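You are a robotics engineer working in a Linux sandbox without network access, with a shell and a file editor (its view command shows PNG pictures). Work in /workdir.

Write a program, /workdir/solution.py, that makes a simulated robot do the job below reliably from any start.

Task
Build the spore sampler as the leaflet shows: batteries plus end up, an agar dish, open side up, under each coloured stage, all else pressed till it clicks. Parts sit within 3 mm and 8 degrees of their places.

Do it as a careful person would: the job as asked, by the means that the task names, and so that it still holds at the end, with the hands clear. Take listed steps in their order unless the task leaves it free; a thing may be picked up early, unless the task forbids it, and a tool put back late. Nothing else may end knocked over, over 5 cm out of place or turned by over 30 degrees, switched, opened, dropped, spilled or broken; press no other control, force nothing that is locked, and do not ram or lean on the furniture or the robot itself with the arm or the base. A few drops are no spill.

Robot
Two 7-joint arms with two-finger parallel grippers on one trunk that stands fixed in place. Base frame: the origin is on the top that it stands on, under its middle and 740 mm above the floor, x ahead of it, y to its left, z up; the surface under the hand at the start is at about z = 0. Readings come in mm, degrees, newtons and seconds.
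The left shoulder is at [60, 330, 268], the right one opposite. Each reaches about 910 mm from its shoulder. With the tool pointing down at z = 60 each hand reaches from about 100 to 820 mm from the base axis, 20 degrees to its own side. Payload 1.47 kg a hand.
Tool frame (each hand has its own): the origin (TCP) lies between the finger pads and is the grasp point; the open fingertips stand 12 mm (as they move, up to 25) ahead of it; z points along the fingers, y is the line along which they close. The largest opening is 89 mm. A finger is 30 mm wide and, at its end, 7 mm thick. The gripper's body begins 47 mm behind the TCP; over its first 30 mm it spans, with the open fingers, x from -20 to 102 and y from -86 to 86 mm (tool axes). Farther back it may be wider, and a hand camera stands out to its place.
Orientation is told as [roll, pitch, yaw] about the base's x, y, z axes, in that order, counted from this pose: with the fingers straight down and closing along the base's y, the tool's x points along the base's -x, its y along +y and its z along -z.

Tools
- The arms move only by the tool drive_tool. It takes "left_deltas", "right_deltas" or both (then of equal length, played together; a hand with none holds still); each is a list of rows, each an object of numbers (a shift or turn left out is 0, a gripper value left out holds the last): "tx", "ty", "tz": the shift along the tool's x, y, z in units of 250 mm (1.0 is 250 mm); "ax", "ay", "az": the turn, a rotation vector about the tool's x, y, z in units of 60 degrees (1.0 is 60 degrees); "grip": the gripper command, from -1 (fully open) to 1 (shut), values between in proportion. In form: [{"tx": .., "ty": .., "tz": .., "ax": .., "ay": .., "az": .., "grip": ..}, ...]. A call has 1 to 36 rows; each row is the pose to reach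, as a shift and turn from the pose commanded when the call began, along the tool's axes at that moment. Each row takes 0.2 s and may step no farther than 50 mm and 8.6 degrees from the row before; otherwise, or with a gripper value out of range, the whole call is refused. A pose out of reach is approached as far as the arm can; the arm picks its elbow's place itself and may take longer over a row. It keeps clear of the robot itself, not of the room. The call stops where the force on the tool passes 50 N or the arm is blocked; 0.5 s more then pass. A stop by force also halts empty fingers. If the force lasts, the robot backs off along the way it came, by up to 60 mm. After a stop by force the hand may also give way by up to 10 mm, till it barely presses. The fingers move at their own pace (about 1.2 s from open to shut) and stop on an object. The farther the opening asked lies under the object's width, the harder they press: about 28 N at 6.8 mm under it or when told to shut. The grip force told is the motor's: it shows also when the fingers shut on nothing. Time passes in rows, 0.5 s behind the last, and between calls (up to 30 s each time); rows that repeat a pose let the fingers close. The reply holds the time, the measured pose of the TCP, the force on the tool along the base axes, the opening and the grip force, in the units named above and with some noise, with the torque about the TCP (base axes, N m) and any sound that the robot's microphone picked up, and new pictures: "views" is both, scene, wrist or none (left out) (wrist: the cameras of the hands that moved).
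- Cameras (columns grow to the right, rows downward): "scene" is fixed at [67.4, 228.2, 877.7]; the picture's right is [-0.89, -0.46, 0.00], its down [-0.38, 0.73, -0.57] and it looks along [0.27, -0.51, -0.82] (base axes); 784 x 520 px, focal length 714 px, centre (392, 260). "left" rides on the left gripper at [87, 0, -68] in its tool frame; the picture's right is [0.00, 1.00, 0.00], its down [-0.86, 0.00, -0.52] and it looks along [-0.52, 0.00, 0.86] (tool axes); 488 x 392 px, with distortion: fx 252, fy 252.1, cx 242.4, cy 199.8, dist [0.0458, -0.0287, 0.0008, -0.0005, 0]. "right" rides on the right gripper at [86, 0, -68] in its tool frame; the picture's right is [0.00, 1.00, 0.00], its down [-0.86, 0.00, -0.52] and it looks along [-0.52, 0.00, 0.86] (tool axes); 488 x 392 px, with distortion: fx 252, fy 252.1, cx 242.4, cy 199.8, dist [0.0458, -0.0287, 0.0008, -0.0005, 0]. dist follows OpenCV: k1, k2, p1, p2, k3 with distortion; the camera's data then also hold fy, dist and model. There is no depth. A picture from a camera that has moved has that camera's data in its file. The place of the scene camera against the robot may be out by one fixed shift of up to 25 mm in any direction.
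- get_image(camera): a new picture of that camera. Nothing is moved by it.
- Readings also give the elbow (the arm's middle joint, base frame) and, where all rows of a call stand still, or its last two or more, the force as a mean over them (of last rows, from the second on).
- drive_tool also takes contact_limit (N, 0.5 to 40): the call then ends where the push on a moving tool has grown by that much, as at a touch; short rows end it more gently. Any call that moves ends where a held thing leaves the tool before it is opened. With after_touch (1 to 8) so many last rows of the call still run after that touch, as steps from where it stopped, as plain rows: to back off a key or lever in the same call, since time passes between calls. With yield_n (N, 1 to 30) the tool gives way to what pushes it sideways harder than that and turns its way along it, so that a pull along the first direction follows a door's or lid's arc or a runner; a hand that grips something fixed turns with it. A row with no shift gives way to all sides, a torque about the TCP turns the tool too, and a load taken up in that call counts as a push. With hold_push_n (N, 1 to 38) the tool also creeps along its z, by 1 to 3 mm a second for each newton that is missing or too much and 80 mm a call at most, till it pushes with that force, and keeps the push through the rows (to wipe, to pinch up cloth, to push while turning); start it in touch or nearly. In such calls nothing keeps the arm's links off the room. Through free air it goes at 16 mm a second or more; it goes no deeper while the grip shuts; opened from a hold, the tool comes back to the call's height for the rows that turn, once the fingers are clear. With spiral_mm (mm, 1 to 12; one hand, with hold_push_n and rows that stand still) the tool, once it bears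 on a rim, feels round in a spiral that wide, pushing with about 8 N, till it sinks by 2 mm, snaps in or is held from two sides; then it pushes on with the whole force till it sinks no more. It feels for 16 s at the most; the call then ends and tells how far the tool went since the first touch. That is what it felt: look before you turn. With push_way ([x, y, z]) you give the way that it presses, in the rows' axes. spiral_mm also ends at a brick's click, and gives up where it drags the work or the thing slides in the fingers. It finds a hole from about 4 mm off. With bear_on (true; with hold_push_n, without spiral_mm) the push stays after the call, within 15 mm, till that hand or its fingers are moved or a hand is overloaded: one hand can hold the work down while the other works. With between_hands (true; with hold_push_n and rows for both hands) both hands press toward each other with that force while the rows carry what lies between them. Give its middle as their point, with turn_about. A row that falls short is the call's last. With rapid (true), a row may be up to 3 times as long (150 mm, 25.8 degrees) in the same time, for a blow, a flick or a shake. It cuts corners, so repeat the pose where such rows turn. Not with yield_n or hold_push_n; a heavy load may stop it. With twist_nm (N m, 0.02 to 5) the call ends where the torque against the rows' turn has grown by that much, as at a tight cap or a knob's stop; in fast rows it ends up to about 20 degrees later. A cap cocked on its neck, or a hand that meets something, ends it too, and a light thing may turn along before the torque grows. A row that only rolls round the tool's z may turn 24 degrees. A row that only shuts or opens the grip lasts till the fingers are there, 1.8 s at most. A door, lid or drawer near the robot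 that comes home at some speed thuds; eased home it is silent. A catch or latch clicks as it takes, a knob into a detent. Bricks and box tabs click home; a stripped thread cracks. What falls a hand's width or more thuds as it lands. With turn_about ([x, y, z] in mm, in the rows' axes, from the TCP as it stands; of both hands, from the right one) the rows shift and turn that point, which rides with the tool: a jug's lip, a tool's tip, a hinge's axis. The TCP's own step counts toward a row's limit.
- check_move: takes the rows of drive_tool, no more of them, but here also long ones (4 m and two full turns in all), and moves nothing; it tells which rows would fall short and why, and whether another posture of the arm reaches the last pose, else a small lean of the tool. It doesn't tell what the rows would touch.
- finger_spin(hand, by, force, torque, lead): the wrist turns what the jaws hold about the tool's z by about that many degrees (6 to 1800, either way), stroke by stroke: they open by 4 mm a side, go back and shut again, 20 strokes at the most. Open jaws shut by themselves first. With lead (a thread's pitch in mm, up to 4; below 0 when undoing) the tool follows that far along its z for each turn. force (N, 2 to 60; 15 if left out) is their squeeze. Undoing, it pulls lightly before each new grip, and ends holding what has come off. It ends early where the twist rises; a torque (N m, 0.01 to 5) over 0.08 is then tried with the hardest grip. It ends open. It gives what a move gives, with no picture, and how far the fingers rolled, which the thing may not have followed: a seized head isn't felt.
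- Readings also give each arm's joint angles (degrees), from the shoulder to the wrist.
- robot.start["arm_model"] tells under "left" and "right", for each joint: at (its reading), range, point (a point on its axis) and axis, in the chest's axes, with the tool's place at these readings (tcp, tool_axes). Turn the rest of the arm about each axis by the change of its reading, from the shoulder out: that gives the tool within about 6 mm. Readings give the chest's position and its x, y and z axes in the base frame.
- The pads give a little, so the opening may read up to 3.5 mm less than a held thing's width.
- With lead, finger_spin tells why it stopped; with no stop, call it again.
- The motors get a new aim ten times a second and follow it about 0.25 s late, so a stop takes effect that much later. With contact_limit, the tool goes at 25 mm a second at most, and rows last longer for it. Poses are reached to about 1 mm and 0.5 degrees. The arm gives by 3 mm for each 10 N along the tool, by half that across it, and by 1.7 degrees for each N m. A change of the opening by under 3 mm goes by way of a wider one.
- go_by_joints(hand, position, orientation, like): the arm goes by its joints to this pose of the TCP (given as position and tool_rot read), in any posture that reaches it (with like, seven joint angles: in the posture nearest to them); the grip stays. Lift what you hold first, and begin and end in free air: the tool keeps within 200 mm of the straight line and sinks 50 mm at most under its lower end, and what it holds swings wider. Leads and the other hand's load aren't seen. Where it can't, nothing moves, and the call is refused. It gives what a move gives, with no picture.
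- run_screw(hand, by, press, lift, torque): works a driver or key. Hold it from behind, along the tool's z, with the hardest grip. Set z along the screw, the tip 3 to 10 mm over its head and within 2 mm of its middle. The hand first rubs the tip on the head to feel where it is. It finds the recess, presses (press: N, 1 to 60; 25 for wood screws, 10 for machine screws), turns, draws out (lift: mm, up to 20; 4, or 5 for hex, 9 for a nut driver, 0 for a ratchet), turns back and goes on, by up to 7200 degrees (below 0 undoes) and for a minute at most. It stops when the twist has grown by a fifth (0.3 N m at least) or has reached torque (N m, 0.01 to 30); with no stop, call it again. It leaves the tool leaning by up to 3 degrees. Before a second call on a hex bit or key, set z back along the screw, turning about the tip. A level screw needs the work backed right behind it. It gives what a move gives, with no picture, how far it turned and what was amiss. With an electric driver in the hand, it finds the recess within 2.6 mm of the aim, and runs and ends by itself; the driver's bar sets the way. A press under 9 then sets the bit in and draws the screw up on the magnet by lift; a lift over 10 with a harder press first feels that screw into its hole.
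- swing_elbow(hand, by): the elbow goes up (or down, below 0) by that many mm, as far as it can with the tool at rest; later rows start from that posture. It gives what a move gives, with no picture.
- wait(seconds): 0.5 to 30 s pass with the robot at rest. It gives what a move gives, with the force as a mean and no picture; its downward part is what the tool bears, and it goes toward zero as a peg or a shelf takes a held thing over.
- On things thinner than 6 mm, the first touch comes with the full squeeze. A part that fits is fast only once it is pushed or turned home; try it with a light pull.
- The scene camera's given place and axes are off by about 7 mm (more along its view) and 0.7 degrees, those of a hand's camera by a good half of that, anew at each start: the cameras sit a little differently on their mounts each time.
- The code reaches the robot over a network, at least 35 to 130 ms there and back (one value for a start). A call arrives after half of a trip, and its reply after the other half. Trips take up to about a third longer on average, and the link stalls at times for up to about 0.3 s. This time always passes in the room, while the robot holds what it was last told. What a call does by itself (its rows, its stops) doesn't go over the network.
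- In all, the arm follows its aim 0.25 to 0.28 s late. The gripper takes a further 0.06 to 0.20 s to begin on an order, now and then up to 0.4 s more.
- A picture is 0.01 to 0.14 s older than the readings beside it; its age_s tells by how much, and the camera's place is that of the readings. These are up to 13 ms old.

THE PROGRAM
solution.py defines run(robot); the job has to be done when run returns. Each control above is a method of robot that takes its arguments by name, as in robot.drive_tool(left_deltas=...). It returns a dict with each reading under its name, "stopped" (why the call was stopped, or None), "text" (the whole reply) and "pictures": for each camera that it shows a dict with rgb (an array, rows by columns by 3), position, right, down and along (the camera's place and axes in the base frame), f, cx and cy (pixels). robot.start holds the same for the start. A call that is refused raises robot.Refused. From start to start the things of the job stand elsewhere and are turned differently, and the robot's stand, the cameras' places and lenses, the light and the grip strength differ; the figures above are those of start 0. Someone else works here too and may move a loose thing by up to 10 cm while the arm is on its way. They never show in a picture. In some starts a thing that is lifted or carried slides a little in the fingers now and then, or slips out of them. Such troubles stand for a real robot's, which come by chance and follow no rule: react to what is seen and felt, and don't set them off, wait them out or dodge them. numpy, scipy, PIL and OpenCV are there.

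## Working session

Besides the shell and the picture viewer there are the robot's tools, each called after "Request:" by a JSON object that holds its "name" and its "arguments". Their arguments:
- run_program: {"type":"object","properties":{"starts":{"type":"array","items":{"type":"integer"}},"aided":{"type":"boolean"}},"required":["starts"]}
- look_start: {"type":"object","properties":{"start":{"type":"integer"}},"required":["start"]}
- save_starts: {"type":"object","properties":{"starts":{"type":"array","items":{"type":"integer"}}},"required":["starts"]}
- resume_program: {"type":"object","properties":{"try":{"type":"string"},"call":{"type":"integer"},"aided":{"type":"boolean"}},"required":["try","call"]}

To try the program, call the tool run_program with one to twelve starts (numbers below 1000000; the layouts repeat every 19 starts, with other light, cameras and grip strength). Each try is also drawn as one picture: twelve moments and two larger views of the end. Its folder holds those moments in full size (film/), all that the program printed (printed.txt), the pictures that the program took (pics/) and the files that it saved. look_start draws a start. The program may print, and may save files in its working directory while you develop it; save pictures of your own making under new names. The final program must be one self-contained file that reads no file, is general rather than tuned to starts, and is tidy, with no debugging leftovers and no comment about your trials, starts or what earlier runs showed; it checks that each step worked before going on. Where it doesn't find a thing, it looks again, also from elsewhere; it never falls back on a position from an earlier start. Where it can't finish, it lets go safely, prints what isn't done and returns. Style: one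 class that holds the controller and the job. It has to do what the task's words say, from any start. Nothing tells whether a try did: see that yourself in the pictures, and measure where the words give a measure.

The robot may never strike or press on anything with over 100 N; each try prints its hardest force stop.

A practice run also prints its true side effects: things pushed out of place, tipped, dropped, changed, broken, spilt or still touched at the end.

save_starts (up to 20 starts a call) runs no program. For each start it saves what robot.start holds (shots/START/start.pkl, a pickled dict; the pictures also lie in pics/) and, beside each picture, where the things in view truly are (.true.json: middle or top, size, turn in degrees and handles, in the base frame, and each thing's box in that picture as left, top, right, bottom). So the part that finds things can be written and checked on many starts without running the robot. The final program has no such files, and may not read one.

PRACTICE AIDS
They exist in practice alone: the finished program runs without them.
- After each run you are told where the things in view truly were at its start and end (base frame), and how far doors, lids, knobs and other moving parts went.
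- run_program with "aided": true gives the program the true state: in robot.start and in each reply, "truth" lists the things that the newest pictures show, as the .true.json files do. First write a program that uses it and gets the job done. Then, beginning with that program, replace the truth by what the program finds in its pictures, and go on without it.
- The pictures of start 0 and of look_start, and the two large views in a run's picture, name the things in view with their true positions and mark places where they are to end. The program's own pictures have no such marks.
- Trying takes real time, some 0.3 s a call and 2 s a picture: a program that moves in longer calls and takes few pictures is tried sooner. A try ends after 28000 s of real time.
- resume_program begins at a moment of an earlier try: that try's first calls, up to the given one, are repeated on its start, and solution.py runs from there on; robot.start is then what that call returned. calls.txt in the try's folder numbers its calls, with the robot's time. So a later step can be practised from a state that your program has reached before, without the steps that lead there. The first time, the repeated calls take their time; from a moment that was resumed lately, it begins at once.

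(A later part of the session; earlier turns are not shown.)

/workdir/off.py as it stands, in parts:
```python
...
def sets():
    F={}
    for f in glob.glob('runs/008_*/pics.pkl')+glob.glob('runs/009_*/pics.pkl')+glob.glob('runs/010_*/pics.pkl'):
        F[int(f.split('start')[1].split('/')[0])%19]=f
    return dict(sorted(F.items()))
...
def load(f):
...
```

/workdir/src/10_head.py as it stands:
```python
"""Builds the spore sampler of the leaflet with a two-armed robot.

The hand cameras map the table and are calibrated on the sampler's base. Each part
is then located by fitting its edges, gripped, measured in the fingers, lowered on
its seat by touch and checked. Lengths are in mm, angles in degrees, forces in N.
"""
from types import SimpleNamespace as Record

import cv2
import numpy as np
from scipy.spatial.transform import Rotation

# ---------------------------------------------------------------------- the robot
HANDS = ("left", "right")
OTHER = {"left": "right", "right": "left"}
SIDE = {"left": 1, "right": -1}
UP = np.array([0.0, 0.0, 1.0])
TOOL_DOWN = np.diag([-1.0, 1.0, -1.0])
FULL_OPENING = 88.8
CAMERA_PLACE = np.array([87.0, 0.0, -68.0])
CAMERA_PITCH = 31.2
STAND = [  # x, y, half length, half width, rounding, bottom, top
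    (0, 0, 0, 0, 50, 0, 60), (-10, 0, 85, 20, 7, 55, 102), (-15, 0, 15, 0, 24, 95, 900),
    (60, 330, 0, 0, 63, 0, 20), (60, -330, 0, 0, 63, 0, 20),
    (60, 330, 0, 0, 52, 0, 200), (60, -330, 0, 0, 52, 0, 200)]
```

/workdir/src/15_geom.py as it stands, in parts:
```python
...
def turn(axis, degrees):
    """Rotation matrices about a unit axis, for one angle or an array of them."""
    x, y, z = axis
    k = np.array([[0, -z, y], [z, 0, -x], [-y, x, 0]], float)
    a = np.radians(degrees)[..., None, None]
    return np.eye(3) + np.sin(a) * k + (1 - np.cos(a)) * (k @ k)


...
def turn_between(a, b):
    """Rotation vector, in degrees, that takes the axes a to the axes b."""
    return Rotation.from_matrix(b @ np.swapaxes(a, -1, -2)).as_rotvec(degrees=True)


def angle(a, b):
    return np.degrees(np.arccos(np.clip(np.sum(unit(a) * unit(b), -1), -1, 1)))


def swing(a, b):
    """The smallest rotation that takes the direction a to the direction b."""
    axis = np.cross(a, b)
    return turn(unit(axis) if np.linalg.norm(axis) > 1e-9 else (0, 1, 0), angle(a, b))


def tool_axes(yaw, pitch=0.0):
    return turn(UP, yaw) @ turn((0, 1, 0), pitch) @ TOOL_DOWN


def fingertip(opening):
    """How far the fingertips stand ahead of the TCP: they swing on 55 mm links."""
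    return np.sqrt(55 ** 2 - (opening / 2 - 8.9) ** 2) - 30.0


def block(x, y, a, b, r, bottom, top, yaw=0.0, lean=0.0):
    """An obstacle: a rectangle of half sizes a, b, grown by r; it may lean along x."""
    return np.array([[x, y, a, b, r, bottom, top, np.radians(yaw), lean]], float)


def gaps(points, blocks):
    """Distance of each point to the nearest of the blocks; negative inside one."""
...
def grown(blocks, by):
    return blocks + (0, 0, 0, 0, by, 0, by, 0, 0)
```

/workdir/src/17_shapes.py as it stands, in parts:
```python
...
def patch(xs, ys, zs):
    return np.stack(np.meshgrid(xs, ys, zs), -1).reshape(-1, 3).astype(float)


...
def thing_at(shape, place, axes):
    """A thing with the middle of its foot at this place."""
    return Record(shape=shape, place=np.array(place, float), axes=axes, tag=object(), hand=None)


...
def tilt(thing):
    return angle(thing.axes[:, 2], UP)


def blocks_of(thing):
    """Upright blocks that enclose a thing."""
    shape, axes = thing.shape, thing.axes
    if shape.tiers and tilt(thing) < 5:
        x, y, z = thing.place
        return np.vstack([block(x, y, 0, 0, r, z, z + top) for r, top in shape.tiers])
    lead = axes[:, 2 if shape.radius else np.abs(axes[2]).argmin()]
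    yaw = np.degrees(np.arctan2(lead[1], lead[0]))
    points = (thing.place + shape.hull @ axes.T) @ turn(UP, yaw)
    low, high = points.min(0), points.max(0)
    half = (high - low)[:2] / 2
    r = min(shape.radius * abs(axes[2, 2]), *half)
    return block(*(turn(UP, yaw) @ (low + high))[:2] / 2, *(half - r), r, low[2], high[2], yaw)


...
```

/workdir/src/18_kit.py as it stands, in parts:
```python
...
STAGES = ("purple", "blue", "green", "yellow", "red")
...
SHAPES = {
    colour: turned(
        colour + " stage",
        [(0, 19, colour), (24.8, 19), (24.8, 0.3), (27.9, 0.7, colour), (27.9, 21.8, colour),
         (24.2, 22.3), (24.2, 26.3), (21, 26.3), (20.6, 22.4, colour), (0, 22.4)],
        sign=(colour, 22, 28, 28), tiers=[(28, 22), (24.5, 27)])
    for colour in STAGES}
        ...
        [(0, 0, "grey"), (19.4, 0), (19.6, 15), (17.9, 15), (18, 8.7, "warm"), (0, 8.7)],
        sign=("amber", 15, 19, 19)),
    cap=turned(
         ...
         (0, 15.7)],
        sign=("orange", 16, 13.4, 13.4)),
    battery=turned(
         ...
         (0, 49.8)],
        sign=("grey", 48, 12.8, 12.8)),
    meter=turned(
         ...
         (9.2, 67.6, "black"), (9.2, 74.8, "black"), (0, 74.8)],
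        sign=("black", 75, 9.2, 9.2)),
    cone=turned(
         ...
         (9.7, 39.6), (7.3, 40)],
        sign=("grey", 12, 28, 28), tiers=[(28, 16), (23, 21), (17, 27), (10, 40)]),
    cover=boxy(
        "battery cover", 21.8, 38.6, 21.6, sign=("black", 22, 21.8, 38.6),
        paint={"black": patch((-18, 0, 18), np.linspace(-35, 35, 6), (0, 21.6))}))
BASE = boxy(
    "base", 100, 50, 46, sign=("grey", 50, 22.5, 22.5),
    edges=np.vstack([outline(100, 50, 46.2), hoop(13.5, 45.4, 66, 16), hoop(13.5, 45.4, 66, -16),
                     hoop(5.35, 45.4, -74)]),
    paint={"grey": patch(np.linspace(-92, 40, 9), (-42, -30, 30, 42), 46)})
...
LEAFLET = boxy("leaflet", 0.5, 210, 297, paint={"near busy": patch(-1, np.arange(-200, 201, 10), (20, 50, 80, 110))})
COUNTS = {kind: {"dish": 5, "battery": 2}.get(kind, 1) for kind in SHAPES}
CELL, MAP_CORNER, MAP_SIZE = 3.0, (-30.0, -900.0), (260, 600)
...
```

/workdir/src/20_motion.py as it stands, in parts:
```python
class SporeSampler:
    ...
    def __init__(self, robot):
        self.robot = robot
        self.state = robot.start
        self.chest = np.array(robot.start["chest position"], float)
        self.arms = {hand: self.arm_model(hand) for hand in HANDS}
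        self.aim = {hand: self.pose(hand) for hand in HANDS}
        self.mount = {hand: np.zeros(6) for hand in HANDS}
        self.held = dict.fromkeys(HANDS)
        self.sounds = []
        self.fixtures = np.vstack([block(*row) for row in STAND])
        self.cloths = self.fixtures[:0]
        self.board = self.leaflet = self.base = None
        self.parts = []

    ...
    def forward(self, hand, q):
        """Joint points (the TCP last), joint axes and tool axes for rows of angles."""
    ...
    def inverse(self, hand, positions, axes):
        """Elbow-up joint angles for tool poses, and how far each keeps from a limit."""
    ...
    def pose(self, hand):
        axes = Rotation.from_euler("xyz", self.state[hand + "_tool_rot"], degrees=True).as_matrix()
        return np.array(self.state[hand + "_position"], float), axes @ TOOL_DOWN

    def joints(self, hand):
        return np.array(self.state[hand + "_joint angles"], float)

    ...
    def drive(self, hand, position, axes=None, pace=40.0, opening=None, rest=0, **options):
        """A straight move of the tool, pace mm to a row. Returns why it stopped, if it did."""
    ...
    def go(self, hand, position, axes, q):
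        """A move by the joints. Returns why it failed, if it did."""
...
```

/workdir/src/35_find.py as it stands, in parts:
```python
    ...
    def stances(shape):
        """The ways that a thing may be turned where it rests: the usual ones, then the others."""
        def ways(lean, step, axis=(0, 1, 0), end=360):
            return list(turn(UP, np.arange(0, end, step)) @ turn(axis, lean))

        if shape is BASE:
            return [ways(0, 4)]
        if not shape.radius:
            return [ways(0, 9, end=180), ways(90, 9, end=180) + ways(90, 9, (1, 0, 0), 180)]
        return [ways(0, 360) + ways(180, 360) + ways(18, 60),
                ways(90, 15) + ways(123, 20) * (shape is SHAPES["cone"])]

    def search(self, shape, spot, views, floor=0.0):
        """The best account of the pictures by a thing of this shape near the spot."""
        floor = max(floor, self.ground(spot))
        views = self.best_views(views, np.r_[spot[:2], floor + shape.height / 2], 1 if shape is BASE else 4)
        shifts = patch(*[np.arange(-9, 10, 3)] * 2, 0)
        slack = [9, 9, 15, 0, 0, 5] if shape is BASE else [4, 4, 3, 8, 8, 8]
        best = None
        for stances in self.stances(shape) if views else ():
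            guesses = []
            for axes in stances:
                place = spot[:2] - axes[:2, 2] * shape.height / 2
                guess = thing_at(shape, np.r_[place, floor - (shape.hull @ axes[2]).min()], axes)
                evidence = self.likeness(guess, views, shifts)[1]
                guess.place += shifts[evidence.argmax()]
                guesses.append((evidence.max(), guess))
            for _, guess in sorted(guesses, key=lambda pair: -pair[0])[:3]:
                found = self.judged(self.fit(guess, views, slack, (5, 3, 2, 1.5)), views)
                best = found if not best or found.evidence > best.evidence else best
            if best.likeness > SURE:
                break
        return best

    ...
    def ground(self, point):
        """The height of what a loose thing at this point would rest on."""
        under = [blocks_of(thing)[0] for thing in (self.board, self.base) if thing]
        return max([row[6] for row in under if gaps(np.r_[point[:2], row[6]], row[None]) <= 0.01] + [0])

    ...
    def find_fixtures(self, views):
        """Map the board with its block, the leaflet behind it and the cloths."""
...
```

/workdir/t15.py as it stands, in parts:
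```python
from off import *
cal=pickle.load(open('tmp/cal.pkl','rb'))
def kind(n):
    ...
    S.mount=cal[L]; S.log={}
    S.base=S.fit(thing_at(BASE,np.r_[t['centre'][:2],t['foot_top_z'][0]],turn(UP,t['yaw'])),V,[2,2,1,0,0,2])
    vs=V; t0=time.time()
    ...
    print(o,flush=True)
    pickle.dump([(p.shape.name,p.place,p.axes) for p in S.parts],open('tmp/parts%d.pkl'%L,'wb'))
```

```bash
cd /workdir && python - <<'E'
s=open('src/17_shapes.py').read()
s=s.replace('''        x, y, z = thing.place
        return np.vstack([block(x, y, 0, 0, r, z, z + top) for r, top in shape.tiers])
''','''        z = thing.place[2]
        return np.vstack([block(*(thing.place + x * axes[:, 0])[:2], a, b, r, z, z + top, heading(axes[:, 0]))
                          for x, a, b, r, top in shape.tiers])
''')
s=s.replace('''    lead = axes[:, 2 if shape.radius else np.abs(axes[2]).argmin()]
    yaw = np.degrees(np.arctan2(lead[1], lead[0]))
''','''    yaw = heading(axes[:, 2 if shape.radius else np.abs(axes[2]).argmin()])
''')
s=s.replace("tag=object(), hand=None)","tag=object(),\n                  hand=None, seated=False)")
s+='''

def hand_balls(opening):
    """Balls that enclose the hand at this opening: x, y, z in the tool's axes, and radius."""
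    tip, y = fingertip(opening), opening / 2
    knuckle = (0, np.interp(opening, (0, 26, 56, 89), (42, 54, 66, 76)),
               np.interp(opening, (0, 26, 56, 89), (-42, -43, -52, -66)))
    rods = [((-14, y + 1, tip - 1), (14, y + 1, tip - 1), 1, 5),
            ((-14, y + 6, tip - 1), (14, y + 6, tip - 1), 1, 5),
            ((-11, y + 4, tip - 10), (11, y + 4, tip - 10), 4, 3),
            ((-8, y + 7, tip - 22), (8, y + 7, tip - 22), 7.5, 2),
            ((-8, y + 8, tip - 36), (8, y + 8, tip - 36), 8.5, 2),
            ((0, y + 17, tip - 48), knuckle, 12, 3), (knuckle, (0, 42, -95), 12, 3),
            ((0, 12, -67), (0, 36, -67), 22, 2), ((0, 16, -108), (0, 16, -108), 36, 1)]
    rods += [(np.multiply(a, (1, -1, 1)), np.multiply(b, (1, -1, 1)), r, n) for a, b, r, n in rods]
    rods += [((-39, 0, -92), (-39, 0, -110), 21, 2), ((91, 0, -80), (50, 0, -112), 23, 3),
             ((0, 0, -150), (0, 0, -270), 43, 4)]
    return np.vstack([np.c_[np.linspace(a, b, n), np.full(n, r)] for a, b, r, n in rods])
'''
open('src/17_shapes.py','w').write(s)
s=open('src/15_geom.py').read()
s=s.replace('''def swing(''','''def heading(v):
    return np.degrees(np.arctan2(v[..., 1], v[..., 0]))


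def swing(''')
open('src/15_geom.py','w').write(s)
s=open('src/18_kit.py').read()
s=s.replace("tiers=[(28, 22), (24.5, 27)])","tiers=[(0, 0, 0, 28, 22), (0, 0, 0, 24.5, 26.8)],\n        grips=[(56, 4, 22)], lead=5, clicks=True)")
s=s.replace('sign=("amber", 15, 19, 19))','sign=("amber", 15, 19, 19), grips=[(39, 6.5, 15), (39, 2.5, 15)], lead=5, clicks=False)')
s=s.replace('sign=("orange", 16, 13.4, 13.4))','sign=("orange", 16, 13.4, 13.4), grips=[(27, 3.5, 16)], lead=13, clicks=True)')
s=s.replace('sign=("grey", 48, 12.8, 12.8))','sign=("grey", 48, 12.8, 12.8), grips=[(26, 40, 47.6), (26, 12, 47.6)], lead=35, clicks=False)')
s=s.replace('sign=("black", 75, 9.2, 9.2))','sign=("black", 75, 9.2, 9.2), grips=[(18.6, 50, 75), (18.6, 28, 75)], lead=13, clicks=True)')
s=s.replace("tiers=[(28, 16), (23, 21), (17, 27), (10, 40)])","tiers=[(0, 0, 0, r, top) for r, top in\n                                           ((28, 16), (23, 21), (17, 27), (10, 40))],\n        grips=[(20, 28.3, 40), (56, 2.5, 12)], lead=5, clicks=True)")
s=s.replace('sign=("black", 22, 21.8, 38.6),','sign=("black", 22, 21.8, 38.6), grips=[(43.6, 4, 21.6)], lead=5, clicks=True,')
s=s.replace('''sign=("grey", 50, 22.5, 22.5),''','''sign=("grey", 50, 22.5, 22.5),
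    tiers=[(0, 100, 50, 0, 46), (66, 18, 35, 0, 50.5), (-5, 0, 0, 24.5, 51)],''')
s=s.replace("COUNTS = ",'''
# The leaflet's steps: the part, and the place of its foot in the base's axes.
STEPS = [("battery", (66, 16, 12)), ("battery", (66, -16, 12)), ("cover", (66, 0, 46)),
         *[(kind, (-5, 0, 46 + 22 * i)) for i, colour in enumerate(STAGES) for kind in ("dish", colour)],
         ("cone", (-5, 0, 156)), ("cap", (-5, 0, 183)), ("meter", (-74, 0, 33))]
COUNTS = ''')
s=s.replace('{kind: {"dish": 5, "battery": 2}.get(kind, 1) for kind in SHAPES}','Counter(kind for kind, _ in STEPS)')
open('src/18_kit.py','w').write(s)
s=open('src/10_head.py').read()
s=s.replace("from types","from collections import Counter\nfrom types").replace("52, 0, 200)","57, 0, 320)")
open('src/10_head.py','w').write(s)
s=open('src/35_find.py').read()
s=s.replace("shifts = patch(*[np.arange(-9, 10, 3)] * 2, 0)","shifts = patch(*[np.arange(-12, 13, 3)] * 2, 0)")
s=s.replace("return [ways(0, 9, end=180), ways(90, 9, end=180) + ways(90, 9, (1, 0, 0), 180)]","return [ways(0, 9, end=180) + ways(14, 12) + ways(10, 12, (1, 0, 0)),\n                    ways(90, 9, end=180) + ways(90, 9, (1, 0, 0), 180)]")
open('src/35_find.py','w').write(s)
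E
cat > src/40_plan.py <<'E'

    # ------------------------------------------------------------------ planning
    def in_room(self, hand, pose=None):
        """The part in a hand, as it lies in the room with the tool at this pose."""
        position, axes = pose or self.pose(hand)
        part = self.held[hand]
        return changed(part, place=position + axes @ part.place, axes=axes @ part.axes)

    def body(self, hand, q, openings, load=None):
        """Balls that enclose the forearm, the hand and its load, for rows of joint angles."""
        points, _, axes = self.forward(hand, q)
        balls = np.vstack([hand_balls(opening) for opening in openings])
        if load:
            hull = load.place + load.shape.hull[::max(1, len(load.shape.hull) // 40)] @ load.axes.T
            balls = np.vstack([balls, np.c_[hull, np.zeros(len(hull))]])
        forearm = np.linspace(points[:, 3], points[:, 5], 5, axis=1)
        centres = points[:, 7:] + balls[:, :3] @ axes.transpose(0, 2, 1)
        return np.hstack([centres, forearm]), np.r_[balls[:, 3], [55] * 5]

    def surroundings(self, hand, without=None):
        """All that this hand must keep off; loose parts and the other arm with a margin."""
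        solid = [self.fixtures] + [blocks_of(self.base)] * bool(self.base) if self.base else [self.fixtures]
        solid += [grown(blocks_of(part), 0 if part.seated else 2) for part in self.parts
                  if not part.hand and not (without and part.tag is without.tag)]
        return np.vstack(solid)

    @staticmethod
    def room_for(centres, radii, blocks):
        """The gap between each ball and the nearest block, up to 40."""
        flat = centres.reshape(-1, 3)
        low, high = flat.min(0), flat.max(0)
        size = np.hypot(blocks[:, 2], blocks[:, 3]) + blocks[:, 4] + blocks[:, 8] * blocks[:, 6] + 95
        near = (np.abs(blocks[:, :2] - (low + high)[:2] / 2) < (high - low)[:2] / 2 + size[:, None]).all(1)
        return np.minimum(gaps(centres, blocks[near]) - radii, 40)

    def ways(self, hand, hold, target, openings):
        """The tool poses at which a part held so lies as the target does, the best first."""
        turns = np.arange(0, 360, 15 if target.shape.radius else 180)
        axes = target.axes @ turn(UP, turns) @ hold.axes.T
        positions = target.place - axes @ hold.place
        good = axes[:, 2, 2] < -0.3
        if not good.any():
            return []
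        positions, axes = positions[good], axes[good]
        q, limits = self.inverse(hand, np.vstack([positions, positions + HOVER * UP]), np.vstack([axes, axes]))
        q, limits = q[:len(axes)], limits.reshape(2, -1).min(0)
        centres, radii = self.body(hand, q, openings)
        room = self.room_for(centres, radii, self.surroundings(hand, target))
        floor = np.minimum(self.room_for(centres, radii, blocks_of(self.board)), centres[..., 2] - radii)
        cloth = self.room_for(centres, radii, self.cloths).min(1)
        tight = np.maximum(room, 0) - np.where(radii > 10, 3, 0)
        cost = ((4 / (np.maximum(tight, 0) + 2) ** 2).sum(1) + np.maximum(6 - cloth, 0) * 0.5
                + np.maximum(25 - limits, 0) / 5 + angle(axes[:, :, 2], -UP) / 10
                + np.abs(q[:, 6] - self.joints(hand)[6]) / 200)
        good = (limits > 4) & (tight.min(1) > 0.5) & (floor.min(1) > 1)
        return [Record(cost=cost[i], position=positions[i], axes=axes[i])
                for i in np.argsort(cost) if good[i]]

    @staticmethod
    def holds(part):
        """The ways to have a part between the fingers, in the tool's axes."""
        for rank, (width, low, high) in enumerate(part.shape.grips):
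            for lean, aside in [(0, 0), *[(sign * a, b) for a, b in LEANS for sign in (1, -1)]]:
                tool = tool_axes(0 if part.shape.radius else 90, lean)
                level = low + (15 - aside) * abs(tool[2, 0])
                if level < high - 4:
                    end = np.array([-aside * np.sign(tool[2, 0]), 0, fingertip(width)])
                    yield changed(part, place=end - tool.T @ (level * UP), axes=tool.T, width=width,
                                  cost=4 * rank + abs(lean) / 10 + max(0, 8 + level - high))

    def plan_grip(self, part, targets, hands=HANDS):
        """The best way to grip a part so that it can be put at one of the targets."""
        best = None
        for hold in sorted(self.holds(part), key=lambda hold: hold.cost):
            for hand in hands:
                cost = hold.cost + 2 * (hand != self.active)
                for spare in (12, 7) if not best or cost < best.cost else ():
                    picks = [way for way in self.ways(hand, hold, part, (hold.width, hold.width + spare))
                             if not self.refused(hand, way)]
                    if picks:
                        break
                else:
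                    continue
                cost += picks[0].cost + 3 * (spare < 12)
                for target in targets if not best or cost < best.cost else ():
                    puts = self.ways(hand, hold, target, (hold.width, hold.width + RELEASE))
                    if puts and (not best or cost + puts[0].cost < best.cost):
                        best = Record(cost=cost + puts[0].cost, hand=hand, hold=hold, target=target,
                                      opening=hold.width + spare, way=picks[0], put=puts[0])
                    if puts:
                        break
        return best

    def refused(self, hand, way):
        """Whether the arm has failed to reach much the same pose before."""
        return any(hand == other and np.linalg.norm(way.position - position) < 15
                   and np.linalg.norm(turn_between(way.axes, axes)) < 25
                   for other, position, axes in self.failures)

    def path_is_clear(self, hand, stops):
        """Whether the hand keeps clear while its joints go straight through these stops."""
        q = np.vstack([np.linspace(a, b, 2 + int((np.abs(b - a) / (2, 2, 3, 3, 6, 6, 12)).max()))
                       for a, b in zip(stops, stops[1:])])
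        centres, radii = self.body(hand, q, [self.opening(hand)], self.held[hand])
        other = self.body(OTHER[hand], self.joints(OTHER[hand])[None], [FULL_OPENING])[0][0, -9:]
        blocks = np.vstack([self.surroundings(hand), *[block(x, y, 0, 0, 70, z - 70, z + 70) for x, y, z in other]])
        room = np.minimum(self.room_for(centres, radii, blocks), centres[..., 2] - radii - CRUISE + 15).min(1)
        return room.min() >= min(15, min(room[0], room[-1]) - 1) and room.min() > 5

    def travel(self, hand, position, axes):
        """Bring the tool to a pose in free air: up, across and down. Tells whether it got there."""
        start, frame = self.aim[hand]
        bearing = heading(position - self.arms[hand].shoulder)
        via = self.arms[hand].shoulder + turn(UP, bearing) @ (380, 0, 130), tool_axes(bearing)
        for detour, level in [(d, z) for d in ([], [via]) for z in range(100, 440, 40)]:
            poses = [(np.r_[start[:2], max(start[2], level)], frame), *detour,
                     (np.r_[position[:2], max(position[2], level)], axes)]
            q, limits = self.inverse(hand, [p for p, _ in poses], [a for _, a in poses])
            if poses[0][0][2] == start[2]:
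                q[0], limits[0] = self.joints(hand), 9
            if limits.min() > 1 and self.path_is_clear(hand, q):
                break
        else:
            return False
        if level > start[2] and self.drive(hand, poses[0][0]):
            return False
        if any(self.go(hand, *pose, angles) for pose, angles in zip(poses[1:], q[1:])):
            return False
        return level <= position[2] or not self.drive(hand, position)
E
cat >> src/17_shapes.py <<'E'


def changed(thing, **fields):
    return Record(**vars(thing) | fields)
E
cat >> src/18_kit.py <<'E'


HOVER, CRUISE, RELEASE = 80, 98, 9
LEANS = ((15, 5), (30, 10), (30, 0), (45, 10), (45, 0), (45, -4), (60, 0))
E
sed -i 's/        self.parts = \[\]/        self.parts, self.failures = [], []\n        self.active = None/' src/20_motion.py
cat > t18.py <<'E'
from off import *
cal=pickle.load(open('tmp/cal.pkl','rb'))
Ls=[int(a) for a in sys.argv[1:]]
byname={s.name:s for s in SHAPES.values()}
for L,f in sets().items():
    if Ls and L not in Ls: continue
    S,V,T=load(f); t=[t for t in T if 'base' in t['name']][0]; S.mount=cal[L]
    S.base=thing_at(BASE,np.r_[t['centre'][:2],t['foot_top_z'][0]],turn(UP,t['yaw'])); S.find_fixtures(V)
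    for n,p,a in pickle.load(open('tmp/parts%d.pkl'%L,'rb')):
        q=thing_at(byname[n],p,a)
        if tilt(q)<6.5: q.place[2]=S.ground(p); q.axes=turn(UP,heading(a[:,0]))
        elif q.shape.radius: q.axes=turn(UP,heading(a[:,2]))@turn((0,1,0),tilt(q))
        S.parts.append(q)
    t0=time.time(); o=''
    for k,at in STEPS:
        best=None
        for p in sorted([p for p in S.parts if p.shape is SHAPES[k] and not p.seated],key=lambda p:np.linalg.norm(p.place-S.base.place)):
            seat=changed(p,place=S.base.place+S.base.axes@at,axes=S.base.axes,seated=True)
            best=S.plan_grip(p,[seat])
            break
        if best:
            S.active=best.hand; lean=np.degrees(np.arcsin(best.hold.axes[0,2]))
            o+=' %s%s%d'%(k[:3],best.hand[0].upper(),best.cost)+('/%d'%round(lean) if abs(lean)>1 else '')+('n' if best.opening-best.hold.width<12 else '')
        else: o+=' %s-NONE%s,%d'%(k[:3],p.place.round(),tilt(p))
        S.parts[[q is p for q in S.parts].index(True)]=seat
    print(L,round(time.time()-t0),o,flush=True)
E
(OMP_NUM_THREADS=1 python t18.py 0 1 2 3 4 5 6 7 8 9 > tmp/o1.txt & OMP_NUM_THREADS=1 python t18.py 10 11 12 13 14 15 16 17 18 > tmp/o2.txt; wait); cat tmp/o1.txt tmp/o2.txt
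```

```text
0 27  batR12 batR11 cov-NONE[ 170. -386.    3.],7 disR12 purL6 disR9 bluR3 disR8 greR2 disR16/-30 yelR3 disR7 redR3 conR4 capR4 metR2
1 22  batR12 batR10 covL10/-15 disL8 purL6/-15 disL8 bluL2 disL7 greL2 disL12/-30 yelL3 disR12 redR2 conR0 capR4 metR2
2 20  batL12 batL12/-15 covL5 disL8 purL5 disL8 bluL2 disL7 greL2 disR9 yelR3 disL12/-15 redR5 conR2 capR5 metR2
3 18  batL12 batL10 covL7/-15 disL8 purL5 disL7 bluR4 disR8 greR2 disL9 yelR5 disL9 redL3 conL1 capL5 metL1
4 17  batL12 bat-NONE[ 190. -298.   12.],89 covL5 disL8 purL5 disL7 bluL3 disL7 greL3 disL7 yelL3 disR11 redR2 conR0 capR6 metL3
5 22  batL12 bat-NONE[ 547. -298.   12.],89 covL9/15 disL8 purL4 disL7 bluL2 disL10/-15 greL3 disL9/-15 yelL3 disL12/-30 redL6 conR2 capL6 metL1
6 22  batL12 batL10 covL12/30 disL8 purL5 disL7 bluL4 disL8 greL3 disR10 yelR2 disR11 redR3 conL3 capL4 metL1
7 18  batR12 batR10 covR6 disR8 purR7 disR8 bluL4 disL9 greL3 disL7 yelL4 disL7 redL6 conR2 capR4 metR2
8 28  batR12 batR19/-30 covR8 disR8 purR5 disR8 bluR4 disR11 greR3 disL12/-15 yelR5 disL11/-15 redR5 conR4 capR6 metL3
9 17  batL12 batL11 covL10n disL8 purL4 disL7 bluL3 disL7 greR6 disR7 yelR3 disL9 redL4 conL0 capL5 metL1
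10 25  batL12 batR12 covR7 disR8 purR5 disR7 bluR2 disL12/-15 greL2 disR11 yelR3 disR17/30 redL5 conL3 capL4 metL1
11 21  batL12 batR13 covR10 disR10 purR5 disR7 bluR3 disL9 greL3 disL10/-15 yelL3 disL10/-15 redL4 conR4 capL6 metL1
12 27  batL15/15 batR16/-15 covR7 disL11 purL5 disR9 bluR3 disR10 greR2 disR8 yelR3 disR12/15 redR3 conR3 capR5 metL3
13 19  bat-NONE[140.  52.  12.],90 batR14/15 covL10/15 disL8 purL5 disL7 bluL4 disL7 greL3 disL9/-15 yelL3 disR9 redR3 conR0 capL7 metL1
14 22  batL13 batL12/-15 covR20/-45 disR10 purR5 disL9 bluL2 disR10 greR2 disL9 yelR5 disR9 redR2 conL3 capL7/-15 metL1
15 21  batR12 batR12/15 covR9/-15 disR8 purR5 disR8 bluR2 disR8 greR2 disL9 yelL3 disL10/-15 redL5 conL1 capL4 metL1
16 27  batL12 batL11 cov-NONE[122. -56.   0.],0 disL8 purL5 disR9 bluR3 disR7 greR3 disL9 yelL5 disL14/-30 redR5 conR4/15 capR4 metR8/15
17 21  batL12 batR13 covL9/-15 disL8 purL8/-15 disL8 bluL2 disL8 greL3 disL7 yelL3 disR13 redR2 conR2 capR7/15 metL3
18 20  batR12 batR12 covL7 disL8 purR6 disR8 bluR3 disR8 greL5 disR9 yelR3 disR7 redR3 conR3 capL6 metL1
```

```bash
cd /workdir; ls; wc -l src/*.py; cat src/10_head.py src/15_geom.py src/17_shapes.py
```

```text
ba0.py
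dev_collect.py
dims.py
fitbase.py
lib0.py
mont.py
off.py
pics
runs
shots
solution.py
src
start0
t1.py
t10.py
t11.py
t12.py
t13.py
t14.py
t15.py
t16.py
t17.py
t18.py
t2.py
t3.py
t4.py
t5.py
t6.py
t7.py
t8.py
t9.py
tmp
tools_mont.py
vis0.py
   26 src/10_head.py
   69 src/15_geom.py
  118 src/17_shapes.py
   78 src/18_kit.py
  123 src/20_motion.py
  182 src/30_vision.py
  183 src/35_find.py
  129 src/40_plan.py
  908 total
"""Builds the spore sampler of the leaflet with a two-armed robot.

The hand cameras map the table and are calibrated on the sampler's base. Each part
is then located by fitting its edges, gripped, measured in the fingers, lowered on
its seat by touch and checked. Lengths are in mm, angles in degrees, forces in N.
"""
from collections import Counter
from types import SimpleNamespace as Record

import cv2
import numpy as np
from scipy.spatial.transform import Rotation

# ---------------------------------------------------------------------- the robot
HANDS = ("left", "right")
OTHER = {"left": "right", "right": "left"}
SIDE = {"left": 1, "right": -1}
UP = np.array([0.0, 0.0, 1.0])
TOOL_DOWN = np.diag([-1.0, 1.0, -1.0])
FULL_OPENING = 88.8
CAMERA_PLACE = np.array([87.0, 0.0, -68.0])
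CAMERA_PITCH = 31.2
STAND = [  # x, y, half length, half width, rounding, bottom, top
    (0, 0, 0, 0, 50, 0, 60), (-10, 0, 85, 20, 7, 55, 102), (-15, 0, 15, 0, 24, 95, 900),
    (60, 330, 0, 0, 63, 0, 20), (60, -330, 0, 0, 63, 0, 20),
    (60, 330, 0, 0, 57, 0, 320), (60, -330, 0, 0, 57, 0, 320)]


def unit(v):
    v = np.asarray(v, float)
    return v / (np.linalg.norm(v, axis=-1, keepdims=True) + 1e-12)


def turn(axis, degrees):
    """Rotation matrices about a unit axis, for one angle or an array of them."""
    x, y, z = axis
    k = np.array([[0, -z, y], [z, 0, -x], [-y, x, 0]], float)
    a = np.radians(degrees)[..., None, None]
    return np.eye(3) + np.sin(a) * k + (1 - np.cos(a)) * (k @ k)


def spin(vector):
    """Rotation matrix of a rotation vector in degrees."""
    return turn(unit(vector), np.linalg.norm(vector))


def turn_between(a, b):
    """Rotation vector, in degrees, that takes the axes a to the axes b."""
    return Rotation.from_matrix(b @ np.swapaxes(a, -1, -2)).as_rotvec(degrees=True)


def angle(a, b):
    return np.degrees(np.arccos(np.clip(np.sum(unit(a) * unit(b), -1), -1, 1)))


def heading(v):
    return np.degrees(np.arctan2(v[..., 1], v[..., 0]))


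def swing(a, b):
    """The smallest rotation that takes the direction a to the direction b."""
    axis = np.cross(a, b)
    return turn(unit(axis) if np.linalg.norm(axis) > 1e-9 else (0, 1, 0), angle(a, b))


def tool_axes(yaw, pitch=0.0):
    return turn(UP, yaw) @ turn((0, 1, 0), pitch) @ TOOL_DOWN


def fingertip(opening):
    """How far the fingertips stand ahead of the TCP: they swing on 55 mm links."""
    return np.sqrt(55 ** 2 - (opening / 2 - 8.9) ** 2) - 30.0


def block(x, y, a, b, r, bottom, top, yaw=0.0, lean=0.0):
    """An obstacle: a rectangle of half sizes a, b, grown by r; it may lean along x."""
    return np.array([[x, y, a, b, r, bottom, top, np.radians(yaw), lean]], float)


def gaps(points, blocks):
    """Distance of each point to the nearest of the blocks; negative inside one."""
    x, y, a, b, r, bottom, top, yaw, lean = blocks.T.astype(np.float32)
    p = np.asarray(points, np.float32)
    z = p[..., 2:3]
    dx, dy = p[..., 0:1] - x - lean * z, p[..., 1:2] - y
    u = np.abs(dx * np.cos(yaw) + dy * np.sin(yaw)) - a
    v = np.abs(dy * np.cos(yaw) - dx * np.sin(yaw)) - b
    side = np.sqrt(np.maximum(u, 0) ** 2 + np.maximum(v, 0) ** 2) + np.minimum(np.maximum(u, v), 0) - r
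    height = np.maximum(z - top, bottom - z)
    outside = np.sqrt(np.maximum(side, 0) ** 2 + np.maximum(height, 0) ** 2)
    return (outside + np.minimum(np.maximum(side, height), 0)).min(-1, initial=999)


def grown(blocks, by):
    return blocks + (0, 0, 0, 0, by, 0, by, 0, 0)


def hoop(r, z, x=0.0, y=0.0):
    """Points along a level circle, each followed by its tangent."""
    a = np.linspace(0, 2 * np.pi, int(np.clip(2 * r, 12, 36)), endpoint=False)
    return np.c_[x + r * np.cos(a), y + r * np.sin(a), z + 0 * a, -np.sin(a), np.cos(a), 0 * a]


def stroke(a, b):
    """Points along a straight edge, each followed by its tangent."""
    along = np.subtract(b, a)
    length = np.sqrt(along @ along)
    count = min(max(int(length / 4), 2), 24)
    points = a + np.outer(np.arange(count) + 0.5, along / count)
    return np.hstack([points, np.tile(along / length, (count, 1))])


def outline(a, b, z, x=0.0):
    corners = [(x + a, b, z), (x - a, b, z), (x - a, -b, z), (x + a, -b, z)]
    return np.vstack([stroke(corners[i - 1], corners[i]) for i in range(4)])


def patch(xs, ys, zs):
    return np.stack(np.meshgrid(xs, ys, zs), -1).reshape(-1, 3).astype(float)


def turned(name, section, **more):
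    """A round part from its section: radius, height and the colour that begins there."""
    corners = np.array([row[:2] for row in section], float)
    inside = np.zeros((400, 160), np.uint8)
    cv2.fillPoly(inside, [np.rint(4 * corners + (0, 32)).astype(np.int32)], 1)
    field = (cv2.distanceTransform(1 - inside, cv2.DIST_L2, 3)
             - cv2.distanceTransform(inside, cv2.DIST_L2, 3)) / 4

    def distance(p):
        rows = (4 * p[..., 2] + 32.5).astype(int).clip(0, 399)
        return field[rows, np.minimum(4 * np.hypot(p[..., 0], p[..., 1]) + 0.5, 159).astype(int)]

    paint, walls = {}, []
    for a, b, row in zip(corners, corners[1:], section):
        if b[1] - a[1] > 3:
            walls.append((a, b))
        for r, z in stroke(a, b)[::2, :2] if len(row) > 2 else ():
            paint[row[2]] = np.vstack([paint.get(row[2], np.zeros((0, 3))), hoop(r, z)[::3, :3]])
    radius, height = corners.max(0)
    edges = np.vstack([hoop(r, z) for r, z in corners if r > 0])
    return Record(**dict(name=name, edges=edges, hull=edges[:, :3], walls=walls, paint=paint,
                         distance=distance, height=height, radius=radius, tiers=[]) | more)


def boxy(name, a, b, height, **more):
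    """A box of half sizes a and b."""
    solid = block(0, 0, a, b, 0, 0, height)
    posts = [stroke((x, y, 0), (x, y, height)) for x in (-a, a) for y in (-b, b)]
    edges = np.vstack([outline(a, b, 0.8), outline(a, b, height), *posts])
    return Record(**dict(name=name, edges=edges, hull=patch((-a, a), (-b, b), (0, height)), walls=[],
                         paint={}, distance=lambda p: gaps(p, solid), height=height, radius=0,
                         tiers=[]) | more)


def thing_at(shape, place, axes):
    """A thing with the middle of its foot at this place."""
    return Record(shape=shape, place=np.array(place, float), axes=axes, tag=object(),
                  hand=None, seated=False)


def middle(thing):
    return thing.place + thing.axes[:, 2] * thing.shape.height / 2


def tilt(thing):
    return angle(thing.axes[:, 2], UP)


def blocks_of(thing):
    """Upright blocks that enclose a thing."""
    shape, axes = thing.shape, thing.axes
    if shape.tiers and tilt(thing) < 5:
        z = thing.place[2]
        return np.vstack([block(*(thing.place + x * axes[:, 0])[:2], a, b, r, z, z + top, heading(axes[:, 0]))
                          for x, a, b, r, top in shape.tiers])
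    yaw = heading(axes[:, 2 if shape.radius else np.abs(axes[2]).argmin()])
    points = (thing.place + shape.hull @ axes.T) @ turn(UP, yaw)
    low, high = points.min(0), points.max(0)
    half = (high - low)[:2] / 2
    r = min(shape.radius * abs(axes[2, 2]), *half)
    return block(*(turn(UP, yaw) @ (low + high))[:2] / 2, *(half - r), r, low[2], high[2], yaw)


def finger_boxes(opening):
    """The corners of the fingers' ends, shanks and links, in the tool's axes."""
    tip, y = fingertip(opening), opening / 2
    steps = [(0, 7, 0), (0, 9, 12), (0, 16, 42), (-10, 46, 72)]
    levels = [patch((-15.5, 15.5), (y + inner, y + outer), tip - back) for inner, outer, back in steps]
    boxes = [np.vstack(pair) for pair in zip(levels, levels[1:])]
    return boxes + [box * (1, -1, 1) for box in boxes]


def hand_balls(opening):
    """Balls that enclose the hand at this opening: x, y, z in the tool's axes, and radius."""
    tip, y = fingertip(opening), opening / 2
    knuckle = (0, np.interp(opening, (0, 26, 56, 89), (42, 54, 66, 76)),
               np.interp(opening, (0, 26, 56, 89), (-42, -43, -52, -66)))
    rods = [((-14, y + 1, tip - 1), (14, y + 1, tip - 1), 1, 5),
            ((-14, y + 6, tip - 1), (14, y + 6, tip - 1), 1, 5),
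            ((-11, y + 4, tip - 10), (11, y + 4, tip - 10), 4, 3),
            ((-8, y + 7, tip - 22), (8, y + 7, tip - 22), 7.5, 2),
            ((-8, y + 8, tip - 36), (8, y + 8, tip - 36), 8.5, 2),
            ((0, y + 17, tip - 48), knuckle, 12, 3), (knuckle, (0, 42, -95), 12, 3),
            ((0, 12, -67), (0, 36, -67), 22, 2), ((0, 16, -108), (0, 16, -108), 36, 1)]
    rods += [(np.multiply(a, (1, -1, 1)), np.multiply(b, (1, -1, 1)), r, n) for a, b, r, n in rods]
    rods += [((-39, 0, -92), (-39, 0, -110), 21, 2), ((91, 0, -80), (50, 0, -112), 23, 3),
             ((0, 0, -150), (0, 0, -270), 43, 4)]
    return np.vstack([np.c_[np.linspace(a, b, n), np.full(n, r)] for a, b, r, n in rods])


def changed(thing, **fields):
    return Record(**vars(thing) | fields)
```

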